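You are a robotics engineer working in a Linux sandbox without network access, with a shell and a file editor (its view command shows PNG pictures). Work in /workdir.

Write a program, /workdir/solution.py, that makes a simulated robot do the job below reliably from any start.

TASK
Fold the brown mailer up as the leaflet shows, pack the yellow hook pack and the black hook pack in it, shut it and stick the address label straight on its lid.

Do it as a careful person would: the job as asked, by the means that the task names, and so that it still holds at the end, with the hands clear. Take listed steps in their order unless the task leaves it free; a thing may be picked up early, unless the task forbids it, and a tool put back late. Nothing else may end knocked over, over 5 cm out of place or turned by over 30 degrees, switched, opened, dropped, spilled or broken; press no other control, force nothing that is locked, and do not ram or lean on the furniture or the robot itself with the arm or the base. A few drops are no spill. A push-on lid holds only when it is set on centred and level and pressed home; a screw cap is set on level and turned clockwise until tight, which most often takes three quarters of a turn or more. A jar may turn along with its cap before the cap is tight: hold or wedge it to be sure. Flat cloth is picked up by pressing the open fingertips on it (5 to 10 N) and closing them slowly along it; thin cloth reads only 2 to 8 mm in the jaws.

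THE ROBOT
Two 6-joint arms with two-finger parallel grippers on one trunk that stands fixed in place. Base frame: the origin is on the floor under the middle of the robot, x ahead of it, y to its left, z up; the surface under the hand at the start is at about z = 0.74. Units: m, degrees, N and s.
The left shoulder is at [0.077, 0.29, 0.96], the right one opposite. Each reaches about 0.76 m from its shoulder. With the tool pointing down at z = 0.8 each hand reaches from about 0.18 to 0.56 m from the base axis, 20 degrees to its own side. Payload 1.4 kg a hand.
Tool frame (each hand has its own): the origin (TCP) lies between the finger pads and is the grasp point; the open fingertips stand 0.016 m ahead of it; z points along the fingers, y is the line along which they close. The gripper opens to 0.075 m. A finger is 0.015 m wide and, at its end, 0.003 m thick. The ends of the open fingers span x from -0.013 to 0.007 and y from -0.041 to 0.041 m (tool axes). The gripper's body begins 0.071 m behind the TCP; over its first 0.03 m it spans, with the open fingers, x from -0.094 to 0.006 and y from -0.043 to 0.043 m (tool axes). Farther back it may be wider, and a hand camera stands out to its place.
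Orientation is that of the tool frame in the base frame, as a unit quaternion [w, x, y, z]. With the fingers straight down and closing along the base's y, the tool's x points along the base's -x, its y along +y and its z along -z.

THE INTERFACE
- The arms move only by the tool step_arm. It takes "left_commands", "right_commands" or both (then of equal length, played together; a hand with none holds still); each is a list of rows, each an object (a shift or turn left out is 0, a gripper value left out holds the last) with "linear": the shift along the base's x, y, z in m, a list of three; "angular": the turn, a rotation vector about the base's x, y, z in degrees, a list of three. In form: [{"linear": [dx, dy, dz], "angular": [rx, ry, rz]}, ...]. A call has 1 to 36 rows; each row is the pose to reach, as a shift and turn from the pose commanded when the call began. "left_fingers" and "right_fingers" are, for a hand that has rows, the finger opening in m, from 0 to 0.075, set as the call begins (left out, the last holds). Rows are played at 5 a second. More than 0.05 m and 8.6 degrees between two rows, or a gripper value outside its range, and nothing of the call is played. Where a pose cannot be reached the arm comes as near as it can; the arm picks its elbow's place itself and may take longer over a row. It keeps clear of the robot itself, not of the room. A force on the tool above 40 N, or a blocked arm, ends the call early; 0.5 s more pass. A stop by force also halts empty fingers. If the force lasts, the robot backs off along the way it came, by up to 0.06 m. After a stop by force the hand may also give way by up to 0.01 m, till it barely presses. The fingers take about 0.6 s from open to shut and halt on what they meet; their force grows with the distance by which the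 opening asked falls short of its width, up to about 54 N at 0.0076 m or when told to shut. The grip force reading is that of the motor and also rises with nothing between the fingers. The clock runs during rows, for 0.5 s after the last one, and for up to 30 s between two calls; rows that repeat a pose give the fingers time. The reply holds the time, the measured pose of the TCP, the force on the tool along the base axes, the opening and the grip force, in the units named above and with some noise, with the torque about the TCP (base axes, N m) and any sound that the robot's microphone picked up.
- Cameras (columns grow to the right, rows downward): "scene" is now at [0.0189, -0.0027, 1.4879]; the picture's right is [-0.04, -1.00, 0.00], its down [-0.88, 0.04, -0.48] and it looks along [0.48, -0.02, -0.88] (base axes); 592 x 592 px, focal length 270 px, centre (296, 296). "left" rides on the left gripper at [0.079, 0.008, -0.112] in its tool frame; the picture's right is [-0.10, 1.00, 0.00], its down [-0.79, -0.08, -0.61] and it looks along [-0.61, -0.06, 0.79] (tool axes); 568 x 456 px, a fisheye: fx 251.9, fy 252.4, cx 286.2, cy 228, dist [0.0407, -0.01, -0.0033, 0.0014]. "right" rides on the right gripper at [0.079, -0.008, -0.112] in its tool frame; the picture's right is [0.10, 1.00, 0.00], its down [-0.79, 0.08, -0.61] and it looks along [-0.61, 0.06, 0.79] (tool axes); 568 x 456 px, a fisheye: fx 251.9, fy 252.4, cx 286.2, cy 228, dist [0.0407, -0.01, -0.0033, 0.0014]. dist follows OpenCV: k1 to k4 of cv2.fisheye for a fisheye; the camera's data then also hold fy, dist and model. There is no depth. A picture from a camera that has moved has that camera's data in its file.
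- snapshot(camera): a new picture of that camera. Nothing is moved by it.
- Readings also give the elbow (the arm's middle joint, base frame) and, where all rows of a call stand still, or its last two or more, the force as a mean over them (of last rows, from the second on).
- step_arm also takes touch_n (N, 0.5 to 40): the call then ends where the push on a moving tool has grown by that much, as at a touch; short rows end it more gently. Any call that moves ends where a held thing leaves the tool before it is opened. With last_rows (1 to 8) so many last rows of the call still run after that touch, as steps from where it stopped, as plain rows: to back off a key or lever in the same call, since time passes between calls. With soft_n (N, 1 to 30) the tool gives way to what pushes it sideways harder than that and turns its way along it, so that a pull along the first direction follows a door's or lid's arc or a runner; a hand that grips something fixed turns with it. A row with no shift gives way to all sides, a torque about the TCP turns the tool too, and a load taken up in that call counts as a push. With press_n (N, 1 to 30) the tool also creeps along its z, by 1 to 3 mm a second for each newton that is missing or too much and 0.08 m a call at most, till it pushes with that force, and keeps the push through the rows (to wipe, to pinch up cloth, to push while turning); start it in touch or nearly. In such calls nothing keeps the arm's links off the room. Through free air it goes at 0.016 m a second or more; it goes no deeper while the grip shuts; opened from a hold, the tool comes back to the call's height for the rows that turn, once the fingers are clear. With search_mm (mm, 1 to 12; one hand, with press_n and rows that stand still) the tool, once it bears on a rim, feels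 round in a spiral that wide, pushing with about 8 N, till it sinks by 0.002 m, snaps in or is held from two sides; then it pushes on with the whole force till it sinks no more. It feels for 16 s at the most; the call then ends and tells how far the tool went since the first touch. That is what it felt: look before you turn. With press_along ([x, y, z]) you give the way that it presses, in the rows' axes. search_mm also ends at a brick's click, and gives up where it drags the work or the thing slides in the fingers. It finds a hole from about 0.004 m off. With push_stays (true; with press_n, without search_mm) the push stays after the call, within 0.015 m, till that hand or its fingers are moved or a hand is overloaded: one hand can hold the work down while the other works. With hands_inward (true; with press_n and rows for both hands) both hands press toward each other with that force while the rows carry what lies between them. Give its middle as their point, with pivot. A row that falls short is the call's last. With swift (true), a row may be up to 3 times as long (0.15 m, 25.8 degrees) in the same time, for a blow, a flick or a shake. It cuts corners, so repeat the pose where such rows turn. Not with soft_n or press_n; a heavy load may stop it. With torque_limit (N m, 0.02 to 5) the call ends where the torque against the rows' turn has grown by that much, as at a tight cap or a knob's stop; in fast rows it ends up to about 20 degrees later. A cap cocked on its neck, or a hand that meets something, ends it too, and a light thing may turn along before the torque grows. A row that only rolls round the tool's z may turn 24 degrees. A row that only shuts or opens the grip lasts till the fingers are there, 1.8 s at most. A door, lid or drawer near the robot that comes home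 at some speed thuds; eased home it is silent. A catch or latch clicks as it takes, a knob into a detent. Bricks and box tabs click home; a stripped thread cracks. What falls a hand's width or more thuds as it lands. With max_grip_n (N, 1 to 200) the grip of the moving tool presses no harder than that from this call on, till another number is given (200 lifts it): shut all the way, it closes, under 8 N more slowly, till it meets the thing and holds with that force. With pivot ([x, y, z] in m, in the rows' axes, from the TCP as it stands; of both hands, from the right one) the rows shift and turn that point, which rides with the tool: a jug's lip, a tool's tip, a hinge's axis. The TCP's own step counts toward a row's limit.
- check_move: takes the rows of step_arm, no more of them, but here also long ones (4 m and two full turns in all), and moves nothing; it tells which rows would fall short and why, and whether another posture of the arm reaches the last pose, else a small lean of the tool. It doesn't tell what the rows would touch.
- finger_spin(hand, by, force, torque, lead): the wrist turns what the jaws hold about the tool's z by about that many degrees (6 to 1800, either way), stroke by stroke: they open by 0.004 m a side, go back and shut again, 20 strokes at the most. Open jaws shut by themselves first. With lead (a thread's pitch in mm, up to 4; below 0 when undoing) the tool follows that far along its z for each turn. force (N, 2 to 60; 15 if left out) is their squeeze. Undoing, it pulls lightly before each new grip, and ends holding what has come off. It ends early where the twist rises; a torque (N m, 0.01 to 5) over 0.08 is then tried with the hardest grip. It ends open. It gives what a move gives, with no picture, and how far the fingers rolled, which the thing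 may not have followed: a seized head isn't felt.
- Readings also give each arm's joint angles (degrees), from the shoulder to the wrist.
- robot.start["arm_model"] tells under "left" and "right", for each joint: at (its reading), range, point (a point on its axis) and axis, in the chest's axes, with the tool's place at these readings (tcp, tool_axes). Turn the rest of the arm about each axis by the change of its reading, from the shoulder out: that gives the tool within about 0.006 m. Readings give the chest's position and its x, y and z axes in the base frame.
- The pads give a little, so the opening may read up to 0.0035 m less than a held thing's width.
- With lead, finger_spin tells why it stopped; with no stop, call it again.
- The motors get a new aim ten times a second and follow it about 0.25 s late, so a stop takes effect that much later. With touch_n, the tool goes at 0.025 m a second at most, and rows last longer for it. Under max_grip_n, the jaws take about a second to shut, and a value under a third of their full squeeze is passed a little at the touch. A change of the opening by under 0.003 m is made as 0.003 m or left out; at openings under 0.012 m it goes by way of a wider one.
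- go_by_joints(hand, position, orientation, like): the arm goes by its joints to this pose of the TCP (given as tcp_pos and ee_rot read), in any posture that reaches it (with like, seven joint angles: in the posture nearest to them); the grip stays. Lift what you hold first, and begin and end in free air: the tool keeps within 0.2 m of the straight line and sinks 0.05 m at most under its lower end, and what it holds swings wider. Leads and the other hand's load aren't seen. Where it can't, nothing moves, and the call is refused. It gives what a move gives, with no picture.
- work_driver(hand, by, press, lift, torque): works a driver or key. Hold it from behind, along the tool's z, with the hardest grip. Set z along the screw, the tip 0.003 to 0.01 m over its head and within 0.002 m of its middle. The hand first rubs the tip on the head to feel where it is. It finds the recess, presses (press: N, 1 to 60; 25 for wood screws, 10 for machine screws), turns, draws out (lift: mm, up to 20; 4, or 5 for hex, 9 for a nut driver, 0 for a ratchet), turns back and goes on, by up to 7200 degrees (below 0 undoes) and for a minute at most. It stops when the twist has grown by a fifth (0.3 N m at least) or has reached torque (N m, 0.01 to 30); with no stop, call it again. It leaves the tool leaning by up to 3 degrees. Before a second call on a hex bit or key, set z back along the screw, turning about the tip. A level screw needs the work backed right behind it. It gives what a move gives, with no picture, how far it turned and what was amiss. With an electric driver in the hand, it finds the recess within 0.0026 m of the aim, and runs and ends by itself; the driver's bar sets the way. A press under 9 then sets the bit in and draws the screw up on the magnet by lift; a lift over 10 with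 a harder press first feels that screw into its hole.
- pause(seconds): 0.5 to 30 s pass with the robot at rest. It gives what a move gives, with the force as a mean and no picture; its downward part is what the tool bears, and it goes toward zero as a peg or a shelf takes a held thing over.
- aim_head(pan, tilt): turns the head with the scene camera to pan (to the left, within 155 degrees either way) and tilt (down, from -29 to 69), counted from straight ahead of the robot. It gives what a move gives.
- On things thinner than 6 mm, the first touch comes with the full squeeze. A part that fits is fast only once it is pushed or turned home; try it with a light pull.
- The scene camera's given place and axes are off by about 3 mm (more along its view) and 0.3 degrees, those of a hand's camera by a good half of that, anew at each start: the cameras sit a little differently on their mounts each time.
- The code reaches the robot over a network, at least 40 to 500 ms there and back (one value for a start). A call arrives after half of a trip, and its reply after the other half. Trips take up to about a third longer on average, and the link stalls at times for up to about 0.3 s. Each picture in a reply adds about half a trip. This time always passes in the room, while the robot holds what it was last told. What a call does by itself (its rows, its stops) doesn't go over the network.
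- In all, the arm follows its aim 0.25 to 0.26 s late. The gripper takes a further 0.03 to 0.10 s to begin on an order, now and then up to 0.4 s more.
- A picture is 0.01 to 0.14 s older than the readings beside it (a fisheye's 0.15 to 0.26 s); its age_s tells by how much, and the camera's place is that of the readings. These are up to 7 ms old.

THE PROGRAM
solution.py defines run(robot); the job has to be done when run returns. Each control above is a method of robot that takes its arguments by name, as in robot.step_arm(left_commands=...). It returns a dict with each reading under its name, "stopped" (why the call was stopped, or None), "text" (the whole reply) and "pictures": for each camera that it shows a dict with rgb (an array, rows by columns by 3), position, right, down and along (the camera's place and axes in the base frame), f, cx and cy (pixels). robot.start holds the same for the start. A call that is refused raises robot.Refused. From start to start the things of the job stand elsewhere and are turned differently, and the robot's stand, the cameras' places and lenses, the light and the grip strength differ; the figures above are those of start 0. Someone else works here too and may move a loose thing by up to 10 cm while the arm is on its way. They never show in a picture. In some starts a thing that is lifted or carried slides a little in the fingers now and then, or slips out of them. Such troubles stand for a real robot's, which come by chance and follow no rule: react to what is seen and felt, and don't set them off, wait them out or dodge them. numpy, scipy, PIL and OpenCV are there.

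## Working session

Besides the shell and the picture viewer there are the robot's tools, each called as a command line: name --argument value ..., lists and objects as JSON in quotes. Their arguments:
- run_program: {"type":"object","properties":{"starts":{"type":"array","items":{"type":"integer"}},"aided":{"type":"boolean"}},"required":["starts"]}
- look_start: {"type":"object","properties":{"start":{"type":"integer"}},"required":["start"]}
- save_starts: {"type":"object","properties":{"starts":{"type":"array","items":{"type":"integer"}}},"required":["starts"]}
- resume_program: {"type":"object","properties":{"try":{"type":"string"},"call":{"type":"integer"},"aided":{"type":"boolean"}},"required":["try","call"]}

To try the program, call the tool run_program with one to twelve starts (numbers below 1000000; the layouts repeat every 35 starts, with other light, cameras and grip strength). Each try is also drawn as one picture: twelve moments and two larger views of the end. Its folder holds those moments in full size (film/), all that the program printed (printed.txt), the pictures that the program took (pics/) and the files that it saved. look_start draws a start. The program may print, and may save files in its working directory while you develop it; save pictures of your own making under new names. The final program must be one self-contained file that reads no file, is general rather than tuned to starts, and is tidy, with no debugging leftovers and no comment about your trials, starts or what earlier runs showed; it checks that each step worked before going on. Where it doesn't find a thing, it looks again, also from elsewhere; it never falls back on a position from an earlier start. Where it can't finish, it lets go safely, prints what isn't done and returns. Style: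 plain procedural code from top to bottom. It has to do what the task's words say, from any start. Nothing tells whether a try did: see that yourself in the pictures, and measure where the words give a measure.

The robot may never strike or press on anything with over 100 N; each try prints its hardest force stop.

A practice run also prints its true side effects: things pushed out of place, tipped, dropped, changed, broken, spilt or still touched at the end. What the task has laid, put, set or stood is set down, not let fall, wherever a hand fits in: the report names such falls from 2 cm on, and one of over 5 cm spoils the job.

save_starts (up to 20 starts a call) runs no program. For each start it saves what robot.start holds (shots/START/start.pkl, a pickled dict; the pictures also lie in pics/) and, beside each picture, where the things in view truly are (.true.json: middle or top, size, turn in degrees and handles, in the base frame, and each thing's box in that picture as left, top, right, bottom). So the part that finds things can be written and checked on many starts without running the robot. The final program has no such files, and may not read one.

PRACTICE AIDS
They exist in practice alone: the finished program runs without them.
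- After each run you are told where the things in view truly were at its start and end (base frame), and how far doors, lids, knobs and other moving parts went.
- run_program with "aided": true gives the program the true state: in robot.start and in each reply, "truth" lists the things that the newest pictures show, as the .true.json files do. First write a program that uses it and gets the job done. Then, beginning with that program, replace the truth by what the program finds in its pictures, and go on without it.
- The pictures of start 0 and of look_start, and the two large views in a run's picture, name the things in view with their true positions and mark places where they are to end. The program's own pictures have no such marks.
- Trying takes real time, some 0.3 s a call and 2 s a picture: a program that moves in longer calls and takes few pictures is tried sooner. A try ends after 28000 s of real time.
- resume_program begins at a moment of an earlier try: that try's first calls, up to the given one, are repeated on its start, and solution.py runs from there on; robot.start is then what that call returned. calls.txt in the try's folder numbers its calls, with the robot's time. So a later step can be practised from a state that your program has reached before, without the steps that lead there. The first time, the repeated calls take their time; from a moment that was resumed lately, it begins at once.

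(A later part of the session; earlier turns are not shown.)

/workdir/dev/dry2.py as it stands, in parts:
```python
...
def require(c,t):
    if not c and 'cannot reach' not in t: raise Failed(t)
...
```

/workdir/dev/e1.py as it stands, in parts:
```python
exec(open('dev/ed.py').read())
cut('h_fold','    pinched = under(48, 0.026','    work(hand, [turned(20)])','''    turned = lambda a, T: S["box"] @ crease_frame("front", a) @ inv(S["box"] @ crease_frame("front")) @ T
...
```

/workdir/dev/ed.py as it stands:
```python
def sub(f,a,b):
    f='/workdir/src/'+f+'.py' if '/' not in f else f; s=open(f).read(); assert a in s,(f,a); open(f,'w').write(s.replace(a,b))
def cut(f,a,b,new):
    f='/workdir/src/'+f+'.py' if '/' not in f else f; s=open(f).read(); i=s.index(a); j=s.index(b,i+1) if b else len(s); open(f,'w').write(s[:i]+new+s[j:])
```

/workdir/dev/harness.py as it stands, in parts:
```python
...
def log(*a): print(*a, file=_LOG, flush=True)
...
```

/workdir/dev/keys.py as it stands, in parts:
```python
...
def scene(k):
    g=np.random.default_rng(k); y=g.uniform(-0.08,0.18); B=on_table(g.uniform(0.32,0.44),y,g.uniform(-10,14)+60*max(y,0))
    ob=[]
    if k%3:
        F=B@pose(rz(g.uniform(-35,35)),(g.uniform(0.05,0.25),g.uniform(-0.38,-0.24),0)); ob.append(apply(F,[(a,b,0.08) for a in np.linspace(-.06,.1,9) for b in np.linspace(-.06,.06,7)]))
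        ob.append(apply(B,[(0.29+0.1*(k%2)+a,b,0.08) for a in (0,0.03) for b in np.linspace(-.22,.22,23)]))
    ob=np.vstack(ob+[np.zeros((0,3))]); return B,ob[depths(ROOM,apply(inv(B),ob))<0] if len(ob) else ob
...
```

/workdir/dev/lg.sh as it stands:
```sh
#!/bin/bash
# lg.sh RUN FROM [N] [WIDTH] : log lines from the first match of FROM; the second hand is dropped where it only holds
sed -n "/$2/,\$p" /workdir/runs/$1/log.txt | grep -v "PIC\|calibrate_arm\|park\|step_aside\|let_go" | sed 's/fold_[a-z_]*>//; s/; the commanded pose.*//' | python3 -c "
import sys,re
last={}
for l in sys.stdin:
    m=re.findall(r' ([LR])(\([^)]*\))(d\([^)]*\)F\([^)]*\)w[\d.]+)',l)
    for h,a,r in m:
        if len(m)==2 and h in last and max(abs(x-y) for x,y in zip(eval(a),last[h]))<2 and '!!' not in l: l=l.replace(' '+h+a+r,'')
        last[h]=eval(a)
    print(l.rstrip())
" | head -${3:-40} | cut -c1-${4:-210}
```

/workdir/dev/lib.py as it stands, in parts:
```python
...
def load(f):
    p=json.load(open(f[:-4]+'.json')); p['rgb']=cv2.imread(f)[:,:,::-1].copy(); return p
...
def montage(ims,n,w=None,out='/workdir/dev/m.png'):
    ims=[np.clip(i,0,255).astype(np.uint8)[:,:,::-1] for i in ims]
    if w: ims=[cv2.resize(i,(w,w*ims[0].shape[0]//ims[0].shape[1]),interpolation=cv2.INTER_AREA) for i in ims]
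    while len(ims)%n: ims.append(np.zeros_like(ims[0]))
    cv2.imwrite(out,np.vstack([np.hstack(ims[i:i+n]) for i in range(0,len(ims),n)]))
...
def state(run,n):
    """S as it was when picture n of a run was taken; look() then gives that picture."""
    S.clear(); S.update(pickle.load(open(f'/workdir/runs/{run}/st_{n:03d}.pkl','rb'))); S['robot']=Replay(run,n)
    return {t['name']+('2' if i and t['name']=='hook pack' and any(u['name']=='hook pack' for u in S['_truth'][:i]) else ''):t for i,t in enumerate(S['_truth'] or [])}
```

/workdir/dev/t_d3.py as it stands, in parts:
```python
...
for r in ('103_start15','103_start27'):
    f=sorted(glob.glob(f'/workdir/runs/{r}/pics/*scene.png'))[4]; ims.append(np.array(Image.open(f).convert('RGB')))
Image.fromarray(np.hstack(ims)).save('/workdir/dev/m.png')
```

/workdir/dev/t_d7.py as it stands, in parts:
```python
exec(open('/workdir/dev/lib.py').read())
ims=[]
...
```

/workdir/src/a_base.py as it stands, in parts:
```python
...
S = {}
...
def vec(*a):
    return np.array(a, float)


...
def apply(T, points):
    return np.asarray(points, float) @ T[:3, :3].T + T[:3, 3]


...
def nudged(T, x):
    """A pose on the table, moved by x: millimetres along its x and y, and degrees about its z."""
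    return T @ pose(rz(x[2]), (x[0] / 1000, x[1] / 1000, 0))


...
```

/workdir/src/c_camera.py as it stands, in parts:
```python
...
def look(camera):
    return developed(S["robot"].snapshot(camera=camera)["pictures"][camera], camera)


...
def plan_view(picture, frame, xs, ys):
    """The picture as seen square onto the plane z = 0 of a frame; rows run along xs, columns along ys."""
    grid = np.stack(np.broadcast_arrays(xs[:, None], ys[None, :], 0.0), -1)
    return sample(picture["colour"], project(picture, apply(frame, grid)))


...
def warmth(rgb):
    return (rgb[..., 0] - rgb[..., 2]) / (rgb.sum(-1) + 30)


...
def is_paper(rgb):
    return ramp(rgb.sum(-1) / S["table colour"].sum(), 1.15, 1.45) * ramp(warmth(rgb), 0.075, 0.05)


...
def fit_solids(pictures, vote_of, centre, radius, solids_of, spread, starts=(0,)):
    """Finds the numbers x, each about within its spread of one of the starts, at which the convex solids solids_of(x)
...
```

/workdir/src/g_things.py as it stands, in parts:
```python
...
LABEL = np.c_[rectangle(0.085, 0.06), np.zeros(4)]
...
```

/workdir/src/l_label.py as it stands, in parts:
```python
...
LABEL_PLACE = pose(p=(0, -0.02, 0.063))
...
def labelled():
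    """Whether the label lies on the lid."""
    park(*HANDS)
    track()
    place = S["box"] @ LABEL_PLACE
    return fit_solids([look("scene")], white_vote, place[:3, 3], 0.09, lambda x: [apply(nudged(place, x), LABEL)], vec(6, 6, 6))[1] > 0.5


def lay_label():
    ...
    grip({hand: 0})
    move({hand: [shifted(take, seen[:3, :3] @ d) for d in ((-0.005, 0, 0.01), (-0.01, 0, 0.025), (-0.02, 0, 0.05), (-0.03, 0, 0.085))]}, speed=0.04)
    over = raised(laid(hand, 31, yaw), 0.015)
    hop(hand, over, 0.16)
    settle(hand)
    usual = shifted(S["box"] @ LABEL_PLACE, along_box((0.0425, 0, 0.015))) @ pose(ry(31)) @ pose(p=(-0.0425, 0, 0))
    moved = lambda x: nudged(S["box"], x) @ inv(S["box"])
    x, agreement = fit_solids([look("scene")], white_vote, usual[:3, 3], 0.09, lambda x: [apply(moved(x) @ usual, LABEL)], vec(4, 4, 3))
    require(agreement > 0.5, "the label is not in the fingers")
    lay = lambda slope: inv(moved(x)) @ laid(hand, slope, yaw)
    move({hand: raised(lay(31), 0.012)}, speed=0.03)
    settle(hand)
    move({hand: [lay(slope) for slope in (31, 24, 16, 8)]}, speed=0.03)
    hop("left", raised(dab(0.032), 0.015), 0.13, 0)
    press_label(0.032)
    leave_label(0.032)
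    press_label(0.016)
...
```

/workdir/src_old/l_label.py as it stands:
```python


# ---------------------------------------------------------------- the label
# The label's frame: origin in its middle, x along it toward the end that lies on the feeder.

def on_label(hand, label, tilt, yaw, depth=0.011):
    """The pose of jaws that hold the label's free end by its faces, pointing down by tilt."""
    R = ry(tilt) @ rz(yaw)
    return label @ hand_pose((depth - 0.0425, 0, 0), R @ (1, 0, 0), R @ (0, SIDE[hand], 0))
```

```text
truly, at the end (base frame, m): brown mailer inside top [0.406, 0.041, 0.743], turned -96.0 degrees; address label middle [0.398, 0.02, 0.802], turned -97.0 degrees; door lever middle [0.139, 0.514, 1.021], turned to -0.0 degrees (shut 0.0, open 40.0); brown mailer left wall top middle [0.41, 0.127, 0.802], turned to 92.6 degrees (shut 90.0, open 0.0)
truly, parts that move: brown mailer left front ear turns from 90 (shut) to 0 (open) degrees: -0 at the start, -0 to 172 on the way, 89.5 at the end; brown mailer left outer wall turns from 90 (shut) to 0 (open) degrees: -0 at the start, -0 to 90.5 on the way, 89.6 at the end; brown mailer front wall turns from 90 (shut) to 0 (open) degrees: 0 at the start, 0 to 91.3 on the way, 89.4 at the end; brown mailer left wall top turns from 90 (shut) to 0 (open) degrees: 0 at the start, 0 to 95.3 on the way, 92.6 at the end; brown mailer left inner wall turns from 90 (shut) to 0 (open) degrees: 0 at the start, 0 to 111.1 on the way, 86.7 at the end; brown mailer left back ear turns from 90 (shut) to 0 (open) degrees: 0 at the start, -24 to 157.7 on the way, 89.5 at the end; brown mailer right front ear turns from 90 (shut) to 0 (open) degrees: -0 at the start, -0 to 161 on the way, 89.5 at the end; brown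 mailer back wall turns from 90 (shut) to 0 (open) degrees: -0 at the start, -0 to 147.3 on the way, 90.9 at the end
calls 430 t=997 lt=93

start 10: the program ran to its end; ended at 524 s after 245 calls; force stops 0; side effects: sample box front is still touched; sample box right inner is still touched; picture: runs/106_start10/film.png
truly, at the start (base frame, m): brown mailer middle [0.387, -0.006, 0.741], turned -98.0 degrees; hook pack middle [0.483, 0.263, 0.749], turned -147.0 degrees; brown mailer inside top [0.391, -0.007, 0.743], turned -98.0 degrees; hook pack middle [0.627, 0.205, 0.749], turned 174.0 degrees; address label middle [0.479, -0.384, 0.815], turned -68.0 degrees; brown mailer left front ear middle [0.318, 0.115, 0.741], turned to -0.0 degrees (shut 90.0, open 0.0); brown mailer left outer wall middle [0.404, 0.111, 0.741], turned to -0.0 degrees (shut 90.0, open 0.0); brown mailer left wall top middle [0.409, 0.145, 0.741], turned to 0.0 degrees (shut 90.0, open 0.0); brown mailer left inner wall middle [0.414, 0.178, 0.741], turned to 0.0 degrees (shut 90.0, open 0.0); brown mailer front wall middle [0.301, 0.006, 0.741], turned to 0.0 degrees (shut 90.0, open 0.0); brown mailer right front ear middle [0.286, -0.103, 0.741], turned to -0.0 degrees (shut 90.0, open 0.0); brown mailer left back ear middle [0.487, 0.09, 0.741], turned to 0.0 degrees (shut 90.0, open 0.0); brown mailer right outer wall middle [0.37, -0.124, 0.741], turned to -0.0 degrees (shut 90.0, open 0.0); brown mailer right wall top middle [0.365, -0.158, 0.741], turned to 0.0 degrees (shut 90.0, open 0.0); brown mailer back wall middle [0.473, -0.019, 0.741], turned to -0.0 degrees (shut 90.0, open 0.0); brown mailer right inner wall middle [0.36, -0.191, 0.741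], turned to 0.0 degrees (shut 90.0, open 0.0)
truly, at the end (base frame, m): brown mailer middle [0.382, 0.039, 0.741], turned -93.0 degrees; hook pack middle [0.483, 0.263, 0.749], turned -147.0 degrees; brown mailer inside top [0.386, 0.039, 0.743], turned -93.0 degrees; hook pack middle [0.627, 0.205, 0.749], turned 174.0 degrees; address label middle [0.479, -0.384, 0.815], turned -68.0 degrees; brown mailer right inner wall middle [0.379, -0.029, 0.778], turned to 71.2 degrees (shut 90.0, open 0.0); brown mailer right back ear middle [0.409, -0.048, 0.771], turned to 89.4 degrees (shut 90.0, open 0.0); brown mailer right wall top middle [0.378, -0.048, 0.803], turned to 79.4 degrees (shut 90.0, open 0.0); brown mailer right outer wall middle [0.377, -0.05, 0.772], turned to 87.8 degrees (shut 90.0, open 0.0); brown mailer left front ear middle [0.355, 0.126, 0.772], turned to 89.5 degrees (shut 90.0, open 0.0); brown mailer front wall middle [0.325, 0.042, 0.772], turned to 87.9 degrees (shut 90.0, open 0.0); brown mailer right front ear middle [0.345, -0.044, 0.772], turned to 89.3 degrees (shut 90.0, open 0.0); brown mailer left inner wall middle [0.387, 0.12, 0.773], turned to 96.8 degrees (shut 90.0, open 0.0); brown mailer left wall top middle [0.387, 0.124, 0.803], turned to 82.4 degrees (shut 90.0, open 0.0); brown mailer left outer wall middle [0.387, 0.128, 0.772], turned to 89.6 degrees (shut 90.0, open 0.0); brown mailer back wall middle [0.439, 0.036, 0.772], turned to 90.2 degrees (shut 90.0, open 0.0)
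truly, parts that move: brown mailer left front ear turns from 90 (shut) to 0 (open) degrees: -0 at the start, -0 to 171.9 on the way, 89.5 at the end; brown mailer left outer wall turns from 90 (shut) to 0 (open) degrees: -0 at the start, -0.4 to 90.4 on the way, 89.6 at the end; brown mailer left wall top turns from 90 (shut) to 0 (open) degrees: 0 at the start, 0 to 83.1 on the way, 82.4 at the end; brown mailer left inner wall turns from 90 (shut) to 0 (open) degrees: 0 at the start, 0 to 110.7 on the way, 96.8 at the end; brown mailer front wall turns from 90 (shut) to 0 (open) degrees: 0 at the start, 0 to 94.9 on the way, 87.9 at the end; brown mailer right front ear turns from 90 (shut) to 0 (open) degrees: -0 at the start, -0 to 165.7 on the way, 89.3 at the end; brown mailer left back ear turns from 90 (shut) to 0 (open) degrees: 0 at the start, -19.8 to 158.8 on the way, 89.5 at the end; brown mailer right outer wall turns from 90 (shut) to 0 (open) degrees: -0 at the start, -0 to 90.4 on the way, 87.8 at the end
[190] fold_side_right F=91 lfe=90 rfe=90 rbe=90 lo=90 lt=82 li=97 ro=89 rt=86 ri=79 rw=1
Setback: the right side wall did not roll over.
[217] fold_side_right F=88 B=90 lfe=90 rfe=89 rbe=89 lo=90 lt=82 li=97 ro=88 rt=78 ri=72
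Setback: the right side wall did not roll over.
[244] fold_side_right F=88 B=90 lfe=90 rfe=89 rbe=89 lo=90 lt=82 li=97 ro=88 rt=79 ri=71
Failed('the right side wall did not roll over')
calls 245 t=524 F=88 B=90 lfe=90 rfe=89 rbe=89 lo=90 lt=82 li=97 ro=88 rt=79 ri=71

start 11: the program ran to its end; ended at 976 s after 424 calls; force stops 0; side effects: none; picture: runs/106_start11/film.png
truly, at the start (base frame, m): brown mailer middle [0.4, 0.099, 0.741], turned -111.0 degrees; hook pack middle [0.636, 0.42, 0.749], turned -126.0 degrees; brown mailer inside top [0.404, 0.098, 0.743], turned -111.0 degrees; hook pack middle [0.602, 0.313, 0.749], turned 17.0 degrees; address label middle [0.568, -0.244, 0.815], turned -72.0 degrees; brown mailer right inner wall middle [0.334, -0.075, 0.741], turned to 0.0 degrees (shut 90.0, open 0.0); brown mailer right wall top middle [0.346, -0.044, 0.741], turned to 0.0 degrees (shut 90.0, open 0.0); brown mailer right front ear middle [0.281, 0.026, 0.741], turned to -0.0 degrees (shut 90.0, open 0.0); brown mailer right outer wall middle [0.358, -0.012, 0.741], turned to -0.0 degrees (shut 90.0, open 0.0); brown mailer right back ear middle [0.441, -0.034, 0.741], turned to 0.0 degrees (shut 90.0, open 0.0); brown mailer left front ear middle [0.358, 0.232, 0.741], turned to -0.0 degrees (shut 90.0, open 0.0); brown mailer front wall middle [0.319, 0.13, 0.741], turned to 0.0 degrees (shut 90.0, open 0.0); brown mailer left outer wall middle [0.442, 0.211, 0.741], turned to -0.0 degrees (shut 90.0, open 0.0); brown mailer left wall top middle [0.454, 0.242, 0.741], turned to 0.0 degrees (shut 90.0, open 0.0); door lever middle [0.139, 0.514, 1.021], turned to -0.0 degrees (shut 0.0, open 40.0); brown mailer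 left inner wall middle [0.465, 0.273, 0.741], turned to 0.0 degrees (shut 90.0, open 0.0)
truly, at the end (base frame, m): brown mailer inside top [0.434, 0.036, 0.743], turned -88.0 degrees; address label middle [0.432, 0.013, 0.802], turned -88.0 degrees; door lever middle [0.139, 0.514, 1.021], turned to -0.0 degrees (shut 0.0, open 40.0)
truly, parts that move: brown mailer right inner wall turns from 90 (shut) to 0 (open) degrees: 0 at the start, 0 to 100.4 on the way, 90.9 at the end; brown mailer right wall top turns from 90 (shut) to 0 (open) degrees: 0 at the start, -0.3 to 98.1 on the way, 88.4 at the end; brown mailer right front ear turns from 90 (shut) to 0 (open) degrees: -0 at the start, -0 to 172 on the way, 89.5 at the end; brown mailer right outer wall turns from 90 (shut) to 0 (open) degrees: -0 at the start, -0 to 90.4 on the way, 89.5 at the end; brown mailer right back ear turns from 90 (shut) to 0 (open) degrees: 0 at the start, -17.8 to 167.4 on the way, 89.5 at the end; brown mailer left front ear turns from 90 (shut) to 0 (open) degrees: -0 at the start, -0 to 169.8 on the way, 89.5 at the end; brown mailer front wall turns from 90 (shut) to 0 (open) degrees: 0 at the start, 0 to 95.4 on the way, 89.3 at the end; brown mailer left outer wall turns from 90 (shut) to 0 (open) degrees: -0 at the start, -0.3 to 90.5 on the way, 89.6 at the end
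calls 424 t=976

start 12: the program ran to its end; ended at 1039 s after 539 calls; force stops 0; side effects: none; picture: runs/106_start12/film.png
truly, at the start (base frame, m): brown mailer middle [0.339, 0.091, 0.741], turned -107.0 degrees; hook pack middle [0.424, 0.48, 0.749], turned -37.0 degrees; brown mailer inside top [0.343, 0.09, 0.743], turned -107.0 degrees; hook pack middle [0.628, 0.285, 0.749], turned 89.0 degrees; address label middle [0.459, -0.292, 0.815], turned -115.0 degrees; brown mailer right wall top middle [0.295, -0.056, 0.741], turned to 0.0 degrees (shut 90.0, open 0.0); brown mailer right inner wall middle [0.286, -0.088, 0.741], turned to 0.0 degrees (shut 90.0, open 0.0); brown mailer right outer wall middle [0.305, -0.023, 0.741], turned to -0.0 degrees (shut 90.0, open 0.0); brown mailer right front ear middle [0.225, 0.01, 0.741], turned to -0.0 degrees (shut 90.0, open 0.0); brown mailer right back ear middle [0.39, -0.039, 0.741], turned to 0.0 degrees (shut 90.0, open 0.0); brown mailer front wall middle [0.256, 0.116, 0.741], turned to 0.0 degrees (shut 90.0, open 0.0); brown mailer left front ear middle [0.288, 0.221, 0.741], turned to -0.0 degrees (shut 90.0, open 0.0); brown mailer left wall top middle [0.382, 0.237, 0.741], turned to 0.0 degrees (shut 90.0, open 0.0); brown mailer left outer wall middle [0.373, 0.205, 0.741], turned to -0.0 degrees (shut 90.0, open 0.0); brown mailer left inner wall middle [0.392, 0.269, 0.741], turned to 0.0 degrees (shut 90.0, open 0.0); brown mailer back wall middle [0.422, 0.066, 0.741], turned to -0.0 degrees (shut 90.0, open 0.0)
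truly, at the end (base frame, m): brown mailer middle [0.458, 0.005, 0.741], turned -113.0 degrees; hook pack middle [0.443, -0.037, 0.752], turned 158.0 degrees; hook pack middle [0.473, 0.043, 0.752], turned -25.0 degrees; address label middle [0.459, -0.292, 0.815], turned -115.0 degrees; brown mailer left wall top middle [0.491, 0.084, 0.803], turned to 86.8 degrees (shut 90.0, open 0.0); brown mailer left lid wing middle [0.484, 0.075, 0.816], turned to 96.0 degrees (shut 90.0, open 0.0); brown mailer right wall top middle [0.425, -0.073, 0.802], turned to 91.7 degrees (shut 90.0, open 0.0); brown mailer right lid wing middle [0.426, -0.062, 0.816], turned to 95.8 degrees (shut 90.0, open 0.0); brown mailer left outer wall middle [0.492, 0.087, 0.772], turned to 89.6 degrees (shut 90.0, open 0.0); label feeder middle [0.496, -0.31, 0.777], turned -115.0 degrees; brown mailer left inner wall middle [0.49, 0.08, 0.773], turned to 92.5 degrees (shut 90.0, open 0.0); brown mailer right outer wall middle [0.424, -0.076, 0.772], turned to 89.6 degrees (shut 90.0, open 0.0); brown mailer left front ear middle [0.462, 0.096, 0.77], turned to 89.5 degrees (shut 90.0, open 0.0); brown mailer right inner wall middle [0.426, -0.07, 0.772], turned to 87.6 degrees (shut 90.0, open 0.0); brown mailer lid middle [0.468, 0.001, 0.834], turned to 53.5 degrees (shut 90.0, open 0.0); brown mailer tuck flap middle [0.402, 0.029, 0.86], turned to 47.1 degrees (shut 90.0, open 0.0)
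truly, parts that move: brown mailer right wall top turns from 90 (shut) to 0 (open) degrees: 0 at the start, -0.3 to 98 on the way, 91.7 at the end; brown mailer right inner wall turns from 90 (shut) to 0 (open) degrees: 0 at the start, 0 to 108.2 on the way, 87.6 at the end; brown mailer right outer wall turns from 90 (shut) to 0 (open) degrees: -0 at the start, -0.1 to 90.4 on the way, 89.6 at the end; brown mailer right front ear turns from 90 (shut) to 0 (open) degrees: -0 at the start, -0 to 165.6 on the way, 89.5 at the end; brown mailer right back ear turns from 90 (shut) to 0 (open) degrees: 0 at the start, -17.3 to 172 on the way, 89.5 at the end; brown mailer front wall turns from 90 (shut) to 0 (open) degrees: 0 at the start, 0 to 94.3 on the way, 90.8 at the end; brown mailer left front ear turns from 90 (shut) to 0 (open) degrees: -0 at the start, -0 to 172 on the way, 89.5 at the end; brown mailer left wall top turns from 90 (shut) to 0 (open) degrees: 0 at the start, 0 to 87.6 on the way, 86.8 at the end
[413] shut_lid F=91 Lid=53 T=41 lo=90 lt=87 li=92 ro=90 rt=92 ri=88 lw=96 rw=96
Setback: the lid did not stay shut.
[476] shut_lid F=91 Lid=53 T=47 lo=90 lt=87 ro=90 rt=92 ri=88 lw=96 rw=96
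Setback: the lid did not stay shut.
[538] shut_lid Lid=54 T=47 lfe=90 lo=90 lt=87 li=92 ro=90 rt=92 ri=88 lw=96 rw=96
Failed('the lid did not stay shut')
calls 539 t=1036 Lid=54 T=47 lfe=90 lo=90 lt=87 li=92 ro=90 rt=92 ri=88 lw=96 rw=96

start 20: the program ran to its end; ended at 926 s after 409 calls; force stops 0; side effects: none; picture: runs/106_start20/film.png
truly, at the start (base frame, m): brown mailer middle [0.418, 0.057, 0.741], turned -72.0 degrees; hook pack middle [0.698, 0.345, 0.749], turned 32.0 degrees; brown mailer inside top [0.422, 0.058, 0.743], turned -72.0 degrees; hook pack middle [0.557, 0.371, 0.749], turned -17.0 degrees; address label middle [0.532, -0.386, 0.815], turned -98.0 degrees; brown mailer left wall top middle [0.37, 0.202, 0.741], turned to 0.0 degrees (shut 90.0, open 0.0); brown mailer left inner wall middle [0.36, 0.234, 0.741], turned to 0.0 degrees (shut 90.0, open 0.0); brown mailer left outer wall middle [0.381, 0.17, 0.741], turned to -0.0 degrees (shut 90.0, open 0.0); brown mailer left front ear middle [0.302, 0.134, 0.741], turned to -0.0 degrees (shut 90.0, open 0.0); brown mailer right front ear middle [0.371, -0.074, 0.741], turned to -0.0 degrees (shut 90.0, open 0.0); brown mailer front wall middle [0.336, 0.03, 0.741], turned to 0.0 degrees (shut 90.0, open 0.0); brown mailer left back ear middle [0.465, 0.188, 0.741], turned to 0.0 degrees (shut 90.0, open 0.0); brown mailer right outer wall middle [0.455, -0.056, 0.741], turned to -0.0 degrees (shut 90.0, open 0.0); brown mailer right wall top middle [0.466, -0.089, 0.741], turned to 0.0 degrees (shut 90.0, open 0.0); brown mailer back wall middle [0.501, 0.084, 0.741], turned to -0.0 degrees (shut 90.0, open 0.0); brown mailer left lid wing middle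 [0.552, 0.205, 0.741], turned to 0.0 degrees (shut 90.0, open 0.0)
truly, at the end (base frame, m): brown mailer inside top [0.426, 0.0, 0.743], turned -89.0 degrees; address label middle [0.532, -0.386, 0.815], turned -98.0 degrees; door lever middle [0.139, 0.464, 1.021], turned to -0.0 degrees (shut 0.0, open 40.0)
truly, parts that move: brown mailer left wall top turns from 90 (shut) to 0 (open) degrees: 0 at the start, 0 to 82.9 on the way, 82.8 at the end; brown mailer left inner wall turns from 90 (shut) to 0 (open) degrees: 0 at the start, 0 to 111.6 on the way, 96.5 at the end; brown mailer left outer wall turns from 90 (shut) to 0 (open) degrees: -0 at the start, -0 to 90.5 on the way, 89.6 at the end; brown mailer left front ear turns from 90 (shut) to 0 (open) degrees: -0 at the start, -0 to 172 on the way, 89.5 at the end; brown mailer right front ear turns from 90 (shut) to 0 (open) degrees: -0 at the start, -0 to 169.6 on the way, 89.5 at the end; brown mailer front wall turns from 90 (shut) to 0 (open) degrees: 0 at the start, 0 to 92.7 on the way, 89.3 at the end; brown mailer left back ear turns from 90 (shut) to 0 (open) degrees: 0 at the start, -16.9 to 164.5 on the way, 89.5 at the end; brown mailer right outer wall turns from 90 (shut) to 0 (open) degrees: -0 at the start, -0 to 90.5 on the way, 89.6 at the end
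calls 409 t=926

start 23: the program ran to its end; ended at 907 s after 498 calls; force stops 0; side effects: none; picture: runs/106_start23/film.png
truly, at the start (base frame, m): brown mailer middle [0.352, 0.132, 0.741], turned -105.0 degrees; hook pack middle [0.538, 0.402, 0.749], turned -176.0 degrees; brown mailer inside top [0.356, 0.131, 0.743], turned -105.0 degrees; hook pack middle [0.531, 0.29, 0.749], turned -11.0 degrees; address label middle [0.526, -0.177, 0.815], turned -56.0 degrees; brown mailer left front ear middle [0.298, 0.26, 0.741], turned to -0.0 degrees (shut 90.0, open 0.0); brown mailer right inner wall middle [0.303, -0.048, 0.741], turned to 0.0 degrees (shut 90.0, open 0.0); brown mailer right wall top middle [0.312, -0.016, 0.741], turned to 0.0 degrees (shut 90.0, open 0.0); brown mailer right outer wall middle [0.321, 0.017, 0.741], turned to -0.0 degrees (shut 90.0, open 0.0); brown mailer right front ear middle [0.24, 0.048, 0.741], turned to -0.0 degrees (shut 90.0, open 0.0); brown mailer left outer wall middle [0.383, 0.247, 0.741], turned to -0.0 degrees (shut 90.0, open 0.0); brown mailer left wall top middle [0.392, 0.279, 0.741], turned to 0.0 degrees (shut 90.0, open 0.0); brown mailer left inner wall middle [0.401, 0.311, 0.741], turned to 0.0 degrees (shut 90.0, open 0.0); brown mailer front wall middle [0.268, 0.155, 0.741], turned to 0.0 degrees (shut 90.0, open 0.0); brown mailer right back ear middle [0.406, 0.003, 0.741], turned to 0.0 degrees (shut 90.0, open 0.0); brown mailer left back ear middle [0.463, 0.215, 0.741], turned to 0.0 degrees (shut 90.0, open 0.0)
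truly, at the end (base frame, m): brown mailer inside top [0.397, 0.101, 0.743], turned -88.0 degrees; address label middle [0.396, 0.079, 0.802], turned -89.0 degrees; door lever middle [0.089, 0.564, 1.021], turned to -0.0 degrees (shut 0.0, open 40.0); brown mailer left wall top middle [0.391, 0.187, 0.802], turned to 93.4 degrees (shut 90.0, open 0.0); brown mailer left lid wing middle [0.392, 0.175, 0.778], turned to 97.4 degrees (shut 90.0, open 0.0); brown mailer left outer wall middle [0.391, 0.19, 0.772], turned to 89.6 degrees (shut 90.0, open 0.0)
truly, parts that move: brown mailer left front ear turns from 90 (shut) to 0 (open) degrees: -0 at the start, -0 to 172 on the way, 89.5 at the end; brown mailer right inner wall turns from 90 (shut) to 0 (open) degrees: 0 at the start, 0 to 110.1 on the way, 87.1 at the end; brown mailer right wall top turns from 90 (shut) to 0 (open) degrees: 0 at the start, -0.4 to 98.1 on the way, 92.2 at the end; brown mailer right outer wall turns from 90 (shut) to 0 (open) degrees: -0 at the start, -0 to 90.4 on the way, 89.6 at the end; brown mailer right front ear turns from 90 (shut) to 0 (open) degrees: -0 at the start, -0 to 168.8 on the way, 89.5 at the end; brown mailer left outer wall turns from 90 (shut) to 0 (open) degrees: -0 at the start, -0 to 90.5 on the way, 89.6 at the end; brown mailer left wall top turns from 90 (shut) to 0 (open) degrees: 0 at the start, 0 to 94.8 on the way, 93.4 at the end; brown mailer left inner wall turns from 90 (shut) to 0 (open) degrees: 0 at the start, 0 to 115.8 on the way, 85.9 at the end
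[283] put_in_pack_black Lid=2 T=1 lw=13
Setback: the mailer is not where it was.
[440] stick_label lt=93
Setback: the label does not lie on the lid.
calls 498 t=907 lo=90 lt=93 lw=97
```

```bash
cd /workdir; for d in runs/106_start*; do echo "$d: $(tail -n 6 $d/printed.txt | cut -c1-160 | tr '\n' '|')"; done
```

```text
runs/106_start10: Setback: the right side wall did not roll over.|[217] fold_side_right F=88 B=90 lfe=90 rfe=89 rbe=89 lo=90 lt=82 li=97 ro=88 rt=78 ri=72|Setback: the right side wall did not roll over.|[244] fold_side_right F=88 B=90 lfe=90 rfe=89 rbe=89 lo=90 lt=82 li=97 ro=88 rt=79 ri=71|Failed('the right side wall did not roll over')|calls 245 t=524 F=88 B=90 lfe=90 rfe=89 rbe=89 lo=90 lt=82 li=97 ro=88 rt=79 ri=71|
runs/106_start11: calls 424 t=976 |
runs/106_start12: Setback: the lid did not stay shut.|[476] shut_lid F=91 Lid=53 T=47 lo=90 lt=87 ro=90 rt=92 ri=88 lw=96 rw=96|Setback: the lid did not stay shut.|[538] shut_lid Lid=54 T=47 lfe=90 lo=90 lt=87 li=92 ro=90 rt=92 ri=88 lw=96 rw=96|Failed('the lid did not stay shut')|calls 539 t=1036 Lid=54 T=47 lfe=90 lo=90 lt=87 li=92 ro=90 rt=92 ri=88 lw=96 rw=96|
runs/106_start15: calls 447 t=913 |
runs/106_start20: calls 409 t=926 |
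runs/106_start23: [283] put_in_pack_black Lid=2 T=1 lw=13|Setback: the mailer is not where it was.|[440] stick_label lt=93|Setback: the label does not lie on the lid.|calls 498 t=907 lo=90 lt=93 lw=97|
runs/106_start26: [394] stick_label lt=86|Setback: the label does not lie on the lid.|calls 428 t=877 lt=86|
runs/106_start27: Setback: a pack is out of reach.|[305] put_in_pack_yellow |Setback: a pack is out of reach.|[326] put_in_pack_yellow |Failed('a pack is out of reach')|calls 327 t=718 |
runs/106_start4: Setback: the tuck flap jammed.|[483] shut_lid F=90 Lid=53 T=42 lfe=90 rfe=90 lo=90 lt=91 li=89 ro=90 rt=88 ri=91 lw=97 rw=96|Setback: the lid did not stay shut.|[529] shut_lid F=90 Lid=54 T=41 lfe=90 rfe=90 lo=90 lt=91 li=89 ro=90 rt=88 ri=91 lw=97 rw=96|Failed('the lid did not stay shut')|calls 530 t=1074 F=90 Lid=54 T=41 lfe=90 rfe=90 lo=90 lt=91 li=89 ro=90 rt=88 ri=91 lw=97 rw=96|
runs/106_start5: calls 406 t=788 lt=88|
runs/106_start6: Setback: the right arm cannot reach its pose.|[470] stick_label |Setback: the label does not lie on the lid.|[496] stick_label lt=84|Failed('the label does not lie on the lid')|calls 497 t=890 lt=84|
runs/106_start8: calls 430 t=997 lt=93|
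```

```bash
cd /workdir; cat > dev/last.py <<'EOF'
# last scene pictures of runs, cut round the mailer and the feeder
exec(open('/workdir/dev/lib.py').read())
ims=[]
for r in sys.argv[1:]:
    f=sorted(glob.glob(f'/workdir/runs/{r}/pics/*scene.png'),key=lambda f:int(f.split('/')[-1].split('_')[0]))[-1]
    im=cv2.resize(load(f)['rgb'][130:400,170:500],None,fx=1.25,fy=1.25).copy(); cv2.putText(im,r,(4,16),0,0.5,(255,255,0),1); ims.append(im)
montage(ims,3)
EOF
python3 dev/last.py 106_start{5,20,26,6,23,11}; for s in 5 20; do echo == $s; dev/lg.sh 106_start$s "label" 40 150 2>/dev/null | tail -n 32 | head -22; done
```

```text
== 5
===== stick_label t=749 F=89 Lid=91 lo=90 lt=88 li=92 ro=90 rt=89 ri=90
   track 0.96  at [382.2  66.5] 5
386 hop>travel L(0,-20,73)d(-3,3,-3)F(-2,2,0)w0.0 |
387 stick_label>press_label L(0,-20,65)d(-3,3,0)F(2,-1,9)w0.0 |
388 stick_label>leave_label L(0,-20,73)d(-4,2,-4)F(-2,1,-1)w0.0 |
389 stick_label>press_label L(-12,-20,65)d(-4,2,-0)F(-1,2,8)w0.0 |
390 stick_label>leave_label L(-12,-20,73)d(-4,3,-5)F(2,-2,-2)w0.0 |
391 stick_label>press_label L(-24,-20,65)d(-4,3,-1)F(1,-0,8)w0.0 |
392 stick_label>leave_label L(-24,-20,73)d(-4,3,-5)F(1,-0,-3)w0.0 |
393 stick_label>press_label L(-36,-20,65)d(-4,3,-1)F(0,1,6)w0.0 |
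394 stick_label>leave_label L(-36,-20,73)d(-5,4,-4)F(0,-0,-3)w0.0 |
   track 0.97  at [382.5  66.7] 5
399 clear_hands L(-49,262,438)d(-0,3,-1)F(1,-2,2)w0.0 |
400 clear_hands>grip L(-49,262,438)d(-0,3,-1)F(0,-0,-0)w20.2 |
401 clear_hands L(-49,262,438)d(-0,3,-1)F(0,-1,1)w20.2 |
403 clear_hands R(-104,-378,441)d(-0,0,1)F(1,0,-2)w0.0 |
404 clear_hands>grip R(-104,-378,441)d(-1,1,1)F(0,-1,-2)w20.2 |
405 clear_hands R(-104,-378,441)d(-1,1,1)F(1,-0,-1)w20.2 |
===== end t=788 cpu=43 lt=88
== 20
===== stick_label t=878 F=89 Lid=91 lo=90 lt=83 li=96 ro=90 rt=94 ri=86 rw=96
   track 0.98  at [423.7   3.6] 1
389 hop>travel L(-0,-20,73)d(0,0,-1)F(-4,3,-1)w0.0 |
390 stick_label>press_label L(-0,-20,65)d(-0,-1,3)F(-1,1,8)w0.0 |
391 stick_label>leave_label L(-0,-20,73)d(-4,0,-5)F(-1,1,-2)w0.0 |
392 stick_label>press_label L(-12,-20,65)d(-3,0,2)F(2,-1,9)w0.0 |
393 stick_label>leave_label L(-12,-20,73)d(-3,3,-4)F(-0,0,-2)w0.0 |
394 stick_label>press_label L(-24,-20,65)d(-0,1,1)F(1,-1,8)w0.0 |
395 stick_label>leave_label L(-24,-20,73)d(-3,3,-3)F(6,-4,-2)w0.0 |
396 stick_label>press_label L(-36,-20,65)d(-2,3,1)F(-1,1,7)w0.0 |
397 stick_label>leave_label L(-36,-20,73)d(-2,3,-4)F(-1,1,-2)w0.0 |
   track 0.98  at [423.8   3.5] 1
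402 clear_hands L(-110,317,442)d(-2,0,2)F(0,2,0)w0.0 |
403 clear_hands>grip L(-110,317,442)d(-3,1,3)F(-0,2,0)w19.9 |
404 clear_hands L(-110,317,442)d(-3,1,3)F(0,1,-0)w19.9 |
406 clear_hands R(-118,-322,441)d(-3,1,3)F(1,1,1)w0.0 |
407 clear_hands>grip R(-118,-322,441)d(-4,1,3)F(-1,1,1)w19.9 |
408 clear_hands R(-118,-322,441)d(-4,1,3)F(1,0,-0)w19.9 |
===== end t=926 cpu=46
```

View /workdir/dev/m.png

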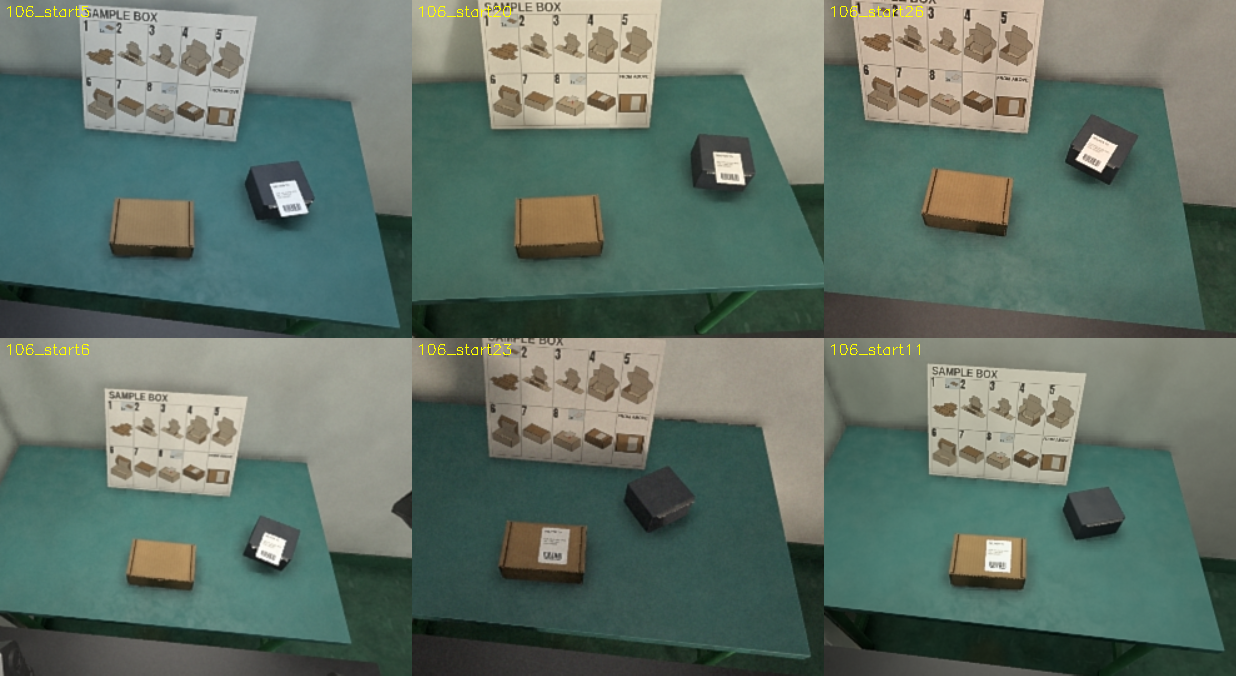

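```bash
cd /workdir; sed -n '/^def fit_solids/,$p' src/c_camera.py; cat > dev/t_lab.py <<'EOF'
exec(open('/workdir/dev/lib.py').read())
for r in ('106_start5','106_start20','106_start26','106_start6','106_start23','106_start11','106_start15','106_start8','103_start3','103_start19'):
    L=open(f'/workdir/runs/{r}/log.txt').read().split('\n'); out=[]
    for l in L:
        m=re.match(r'(\d+) \S*labelled PIC scene',l)
        if m:
            state(r,int(m[1])); p=look('scene'); place=S['box']@LABEL_PLACE
            x,a=fit_solids([p], white_vote, place[:3, 3], 0.09, lambda x: [apply(nudged(place, x), LABEL)], vec(6, 6, 6))
            rgb=plan_view(p,place,np.arange(-.03,.03,.002),np.arange(-.02,.02,.002)); 
            out.append(f'{m[1]}: {np.round(x)} {a:.2f} warm {np.median(warmth(rgb)):.3f} paper {is_paper(rgb).mean():.2f}')
    print(r,*out,sep=' | ')
EOF
python3 dev/t_lab.py
```

```text
def fit_solids(pictures, vote_of, centre, radius, solids_of, spread, starts=(0,)):
    """Finds the numbers x, each about within its spread of one of the starts, at which the convex solids solids_of(x)
    cover most votes. Also gives how well they then agree with the pictures, from -1 to 1."""
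    views = [((vote_of(rgb) * is_seen(rgb)).astype(np.float32), pixels) for rgb, pixels in (gaze(p, centre, radius) for p in pictures)]

    def loss(y, start):
        solids, total = solids_of(start + y * spread), 4 * y @ y
        for vote, pixels in views:
            mask = silhouette(solids, pixels, vote.shape)
            total -= cv2.mean(vote, mask)[0] * cv2.countNonZero(mask)
        return total

    def fit(start):
        y = np.zeros(len(spread))
        for step in (1, -0.6, 0.25):
            y = minimize(loss, y, (start,), "Nelder-Mead", options=dict(
                initial_simplex=y + step * np.vstack([0 * y, np.eye(len(y))]), xatol=0.02, fatol=3, maxfev=60 * len(y))).x
        return loss(y, start), start + y * spread

    likeliest = sorted(starts, key=lambda start: loss(0 * spread, start))[:3]
    x, agreement = min(map(fit, likeliest), key=lambda found: found[0])[1], []
    for vote, pixels in views:
        mask = silhouette(solids_of(x), pixels, vote.shape)
        inner, outer = cv2.erode(mask, np.ones((15, 15))), cv2.dilate(mask, np.ones((15, 15)))
        clear = np.where(np.abs(vote) > 0.5, np.sign(vote), 0) * (outer - inner) * (2.0 * mask - 1)
        agreement.append(clear.sum() / (np.abs(clear).sum() + 50))
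    return x, np.mean(agreement)
106_start5 | 385: [153.   5. -53.] 0.54 warm 0.169 paper 0.00 | 398: [149.   9. -67.] 0.62 warm 0.169 paper 0.00
106_start20 | 388: [141.  -9. -93.] 0.69 warm 0.168 paper 0.00 | 401: [141.  -9. -93.] 0.69 warm 0.167 paper 0.00
106_start26 | 381: [139.  19. -81.] 0.69 warm 0.162 paper 0.00 | 394: [139.  20. -82.] 0.00 warm 0.161 paper 0.00 | 407: [151.  18. -60.] 0.62 warm 0.161 paper 0.00 | 420: [149.  21. -63.] 0.63 warm 0.162 paper 0.00
106_start6 | 438: [138.  16. -83.] 0.00 warm 0.163 paper 0.00 | 457: [138.  16. -83.] 0.69 warm 0.163 paper 0.00 | 470: [ 140. -118.  -40.] 0.30 warm 0.163 paper 0.00 | 483: [138.  15. -83.] 0.69 warm 0.164 paper 0.00 | 496: [138.  16. -83.] 0.00 warm 0.164 paper 0.00
106_start23 | 427: [152.  13.   5.] 0.69 warm 0.171 paper 0.00 | 440: [139.  16. -85.] 0.00 warm 0.172 paper 0.00 | 453: [139.  13. -85.] 0.00 warm 0.172 paper 0.00 | 490: [ 1. -2. -0.] 0.79 warm 0.013 paper 1.00
106_start11 | 380: [154.  10.   4.] 0.00 warm 0.163 paper 0.00 | 416: [-2. -3.  0.] 0.57 warm -0.006 paper 1.00
106_start15 | 401: [ 97.  94. -45.] 0.00 warm 0.166 paper 0.00 | 439: [-3.  2.  1.] 0.80 warm 0.005 paper 1.00
106_start8 | 386: [132.  41. -73.] 0.00 warm 0.165 paper 0.00 | 422: [-3. -2. -1.] 0.93 warm 0.023 paper 1.00
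103_start3 | 403: [150. -11.  -5.] 0.00 warm 0.152 paper 0.00 | 438: [-6.  1.  2.] 0.72 warm -0.029 paper 1.00
103_start19 | 423: [139.  29. -78.] 0.00 warm 0.163 paper 0.00 | 461: [-0.  1.  2.] 0.73 warm -0.007 paper 1.00
```

```bash
cd /workdir; python3 - <<'EOF'
exec(open('dev/ed.py').read())
s=open('src/l_label.py').read()
if 'is_paper' not in s:
    sub('src/l_label.py','''    place = S["box"] @ LABEL_PLACE
    return fit_solids([look("scene")], white_vote, place[:3, 3], 0.09, lambda x: [apply(nudged(place, x), LABEL)], vec(6, 6, 6))[1] > 0.5
''','''    return is_paper(plan_view(look("scene"), S["box"] @ LABEL_PLACE, np.arange(-0.03, 0.03, 0.002), np.arange(-0.02, 0.02, 0.002))).mean() > 0.3
''')
    sub('src/l_label.py','require(agreement > 0.5, "the label is not in the fingers")','require(agreement > 0.5 and np.hypot(x[0], x[1]) < 30, "the label is not in the fingers")')
EOF
grep -n "is_paper\|hypot" src/l_label.py | cut -c1-110; grep -n -A42 "^===== fold_flap" runs/106_start12/log.txt | cut -c1-150 | head -0; awk '/^===== shut_lid/{c++} c==1' runs/106_start12/log.txt | cut -c1-165 | head -52
```

```text
36:    return is_paper(plan_view(look("scene"), S["box"] @ LABEL_PLACE, np.arange(-0.03, 0.03, 0.002), np.aran
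61:    require(agreement > 0.5 and np.hypot(x[0], x[1]) < 30, "the label is not in the fingers")
===== shut_lid t=797 lfe=90 rbe=90 lo=90 lt=87 li=92 ro=90 rt=92 ri=88 lw=96 rw=96
365 go>travel R(83,-105,115)d(0,-0,-1)F(-7,2,2)w0.0 |  box-15,+3,+0
366 shut_lid R(59,10,54)d(-3,-1,-4)F(4,1,-2)w0.0 |  box-19,+3,-1
367 track>track PIC scene
   track 0.93 box-15,+3,+0 lid -0/-3 flap 68/-999 at [425.5   9.2] -1
368 go>travel L(53,120,223)d(2,2,-1)F(-5,1,-2)w54.2 |  box-15,+3,+0
369 go>travel L(53,10,223)d(3,0,1)F(0,-0,1)w54.2 |  box-15,+3,+0
370 shut_lid>tuck_flap L(52,10,188)d(4,-0,5)F(-3,1,-0)w54.2 | Lid=3 T=55 box-15,+3,+0
371 shut_lid>tuck_flap L(49,10,185)d(5,-1,6)F(5,-2,2)w54.2 |  box-15,+3,+0
372 shut_lid>tuck_flap L(48,11,183)d(6,-1,7)F(6,-2,3)w54.2 |  box-15,+3,+0
373 shut_lid>tuck_flap L(15,11,169)d(8,-2,8)F(6,-1,2)w54.2 | Lid=19 T=61 box-15,+3,+0
374 shut_lid>tuck_flap L(-7,12,154)d(7,-3,8)F(5,-2,2)w54.2 | Lid=32 box-16,+3,+0
375 shut_lid>tuck_flap L(-14,13,140)d(1,-3,8)F(5,-3,3)w54.2 | Lid=41 box-16,+3,+0
376 shut_lid>tuck_flap L(-10,13,140)d(-3,-2,5)F(-6,2,1)w54.2 |  box-16,+3,+0
377 shut_lid>tuck_flap L(-6,12,142)d(-6,-2,3)F(-6,2,1)w54.2 |  box-16,+3,+0
378 shut_lid>tuck_flap L(-6,12,133)d(-9,-1,5)F(-2,1,4)w48.3 | Lid=43 T=72 box-13,+3,+0
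379 shut_lid>tuck_flap L(-3,12,133)d(-13,-1,1)F(-7,2,3)w48.3 | Lid=45 box-12,+3,+0
380 shut_lid>tuck_flap L(1,11,135)d(-15,-1,1)F(-7,1,2)w48.5 |  box-12,+4,+0
381 shut_lid>tuck_flap L(2,11,131)d(-18,-0,2)F(-0,0,4)w42.8 | T=83 box-10,+4,+0
382 shut_lid>tuck_flap L(4,10,131)d(-22,0,-2)F(-10,4,4)w42.8 | Lid=48 T=86 box-11,+3,-1
383 shut_lid>tuck_flap L(4,10,133)d(-23,1,-3)F(-8,2,3)w42.8 |  box-13,+3,-1
384 shut_lid>tuck_flap L(5,9,126)d(-25,2,-2)F(-5,1,5)w42.8 | Lid=50 T=89 box-11,+3,-1
385 shut_lid>tuck_flap L(5,9,126)d(-27,3,-6)F(-8,2,4)w42.8 | Lid=52 box-11,+3,-1
386 shut_lid>tuck_flap L(5,8,128)d(-28,4,-7)F(-8,2,4)w42.8 |  box-12,+3,-2
387 shut_lid>tuck_flap L(3,7,121)d(-28,5,-7)F(1,-1,4)w42.8 | Lid=56 box-12,+3,-2
388 shut_lid>tuck_flap L(3,6,121)d(-29,6,-8)F(-6,2,3)w42.8 |  box-12,+3,-2
389 shut_lid>tuck_flap L(3,4,122)d(-30,7,-10)F(-9,4,4)w42.8 |  box-12,+3,-2
390 shut_lid>tuck_flap L(-0,3,116)d(-30,8,-12)F(-0,-1,3)w42.8 | Lid=64 box-12,+2,-2
391 shut_lid>tuck_flap L(-0,2,117)d(-31,9,-14)F(-4,1,1)w42.8 |  box-12,+3,-3
392 shut_lid>tuck_flap L(-0,1,119)d(-30,10,-14)F(-8,5,0)w42.8 |  box-12,+2,-3
393 shut_lid>tuck_flap L(-4,1,114)d(-29,10,-17)F(-1,-2,3)w42.8 | Lid=68 box-12,+2,-2
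394 shut_lid>tuck_flap L(-4,0,116)d(-30,10,-18)F(-5,2,2)w42.8 |  box-13,+2,-3
395 shut_lid>tuck_flap L(-4,-0,116)d(-30,11,-18)F(-3,2,1)w42.8 |  box-12,+1,-3
396 shut_lid>tuck_flap L(-6,-1,110)d(-29,10,-19)F(1,-3,1)w42.8 | Lid=71 box-12,+1,-3
397 shut_lid>tuck_flap L(-6,-1,110)d(-30,11,-19)F(-8,3,1)w42.8 |  box-12,+1,-3
398 shut_lid>tuck_flap L(-6,-1,110)d(-30,11,-19)F(-6,1,1)w42.8 |  box-12,+1,-3
399 shut_lid>tuck_flap L(-8,-1,105)d(-30,11,-21)F(-1,-2,1)w42.8 | Lid=76 T=85 box-12,-0,-3
400 shut_lid>tuck_flap L(-8,-1,105)d(-30,11,-21)F(-5,1,2)w42.8 |  box-12,-0,-3
401 shut_lid>tuck_flap L(-8,-1,105)d(-30,11,-21)F(-3,-2,0)w42.8 |  box-12,-0,-3
402 shut_lid>tuck_flap L(-11,-1,99)d(-28,10,-21)F(-2,1,2)w42.8 | F=91 Lid=80 T=82 box-11,-1,-3
403 shut_lid>tuck_flap L(-11,-1,99)d(-29,10,-21)F(-8,2,2)w42.8 |  box-13,-1,-3
404 shut_lid>tuck_flap L(-11,-0,99)d(-29,10,-21)F(-6,2,2)w42.8 |  box-13,-1,-3
405 shut_lid L(-40,10,71)d(-4,1,6)F(-5,2,4)w42.2 | Lid=86 T=47 box-17,+2,-4
406 shut_lid L(-40,10,68)d(-3,-0,9)F(1,0,14)w42.0 R(68,13,54)d(-1,-1,-2)F(-5,-1,2)w0.0 | T=39 box-17,+2,-4
407 shut_lid L(-40,10,76)d(-3,1,2)F(-0,-0,-2)w42.4 |  box-16,+1,-4
408 shut_lid>grip L(-40,10,76)d(-3,1,3)F(-0,-0,1)w75.0 |  box-9,+1,-5
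409 shut_lid L(-40,10,158)d(-1,1,1)F(-0,0,-2)w75.0 R(69,-57,91)d(-2,-0,-5)F(4,1,-2)w0.0 | Lid=53 box-11,+0,-5
410 step_aside>travel L(0,210,130)d(1,1,2)F(6,-2,0)w75.0 R(-0,-210,130)d(-2,0,-1)F(4,1,1)w0.0 |  box-11,+0,-5
411 track>track PIC scene
412 track>track PIC left
413 track>track PIC right
   track 0.86 box-11,+2,-1 lid 56/53 flap 35/41 at [445.    6.3] -5
```

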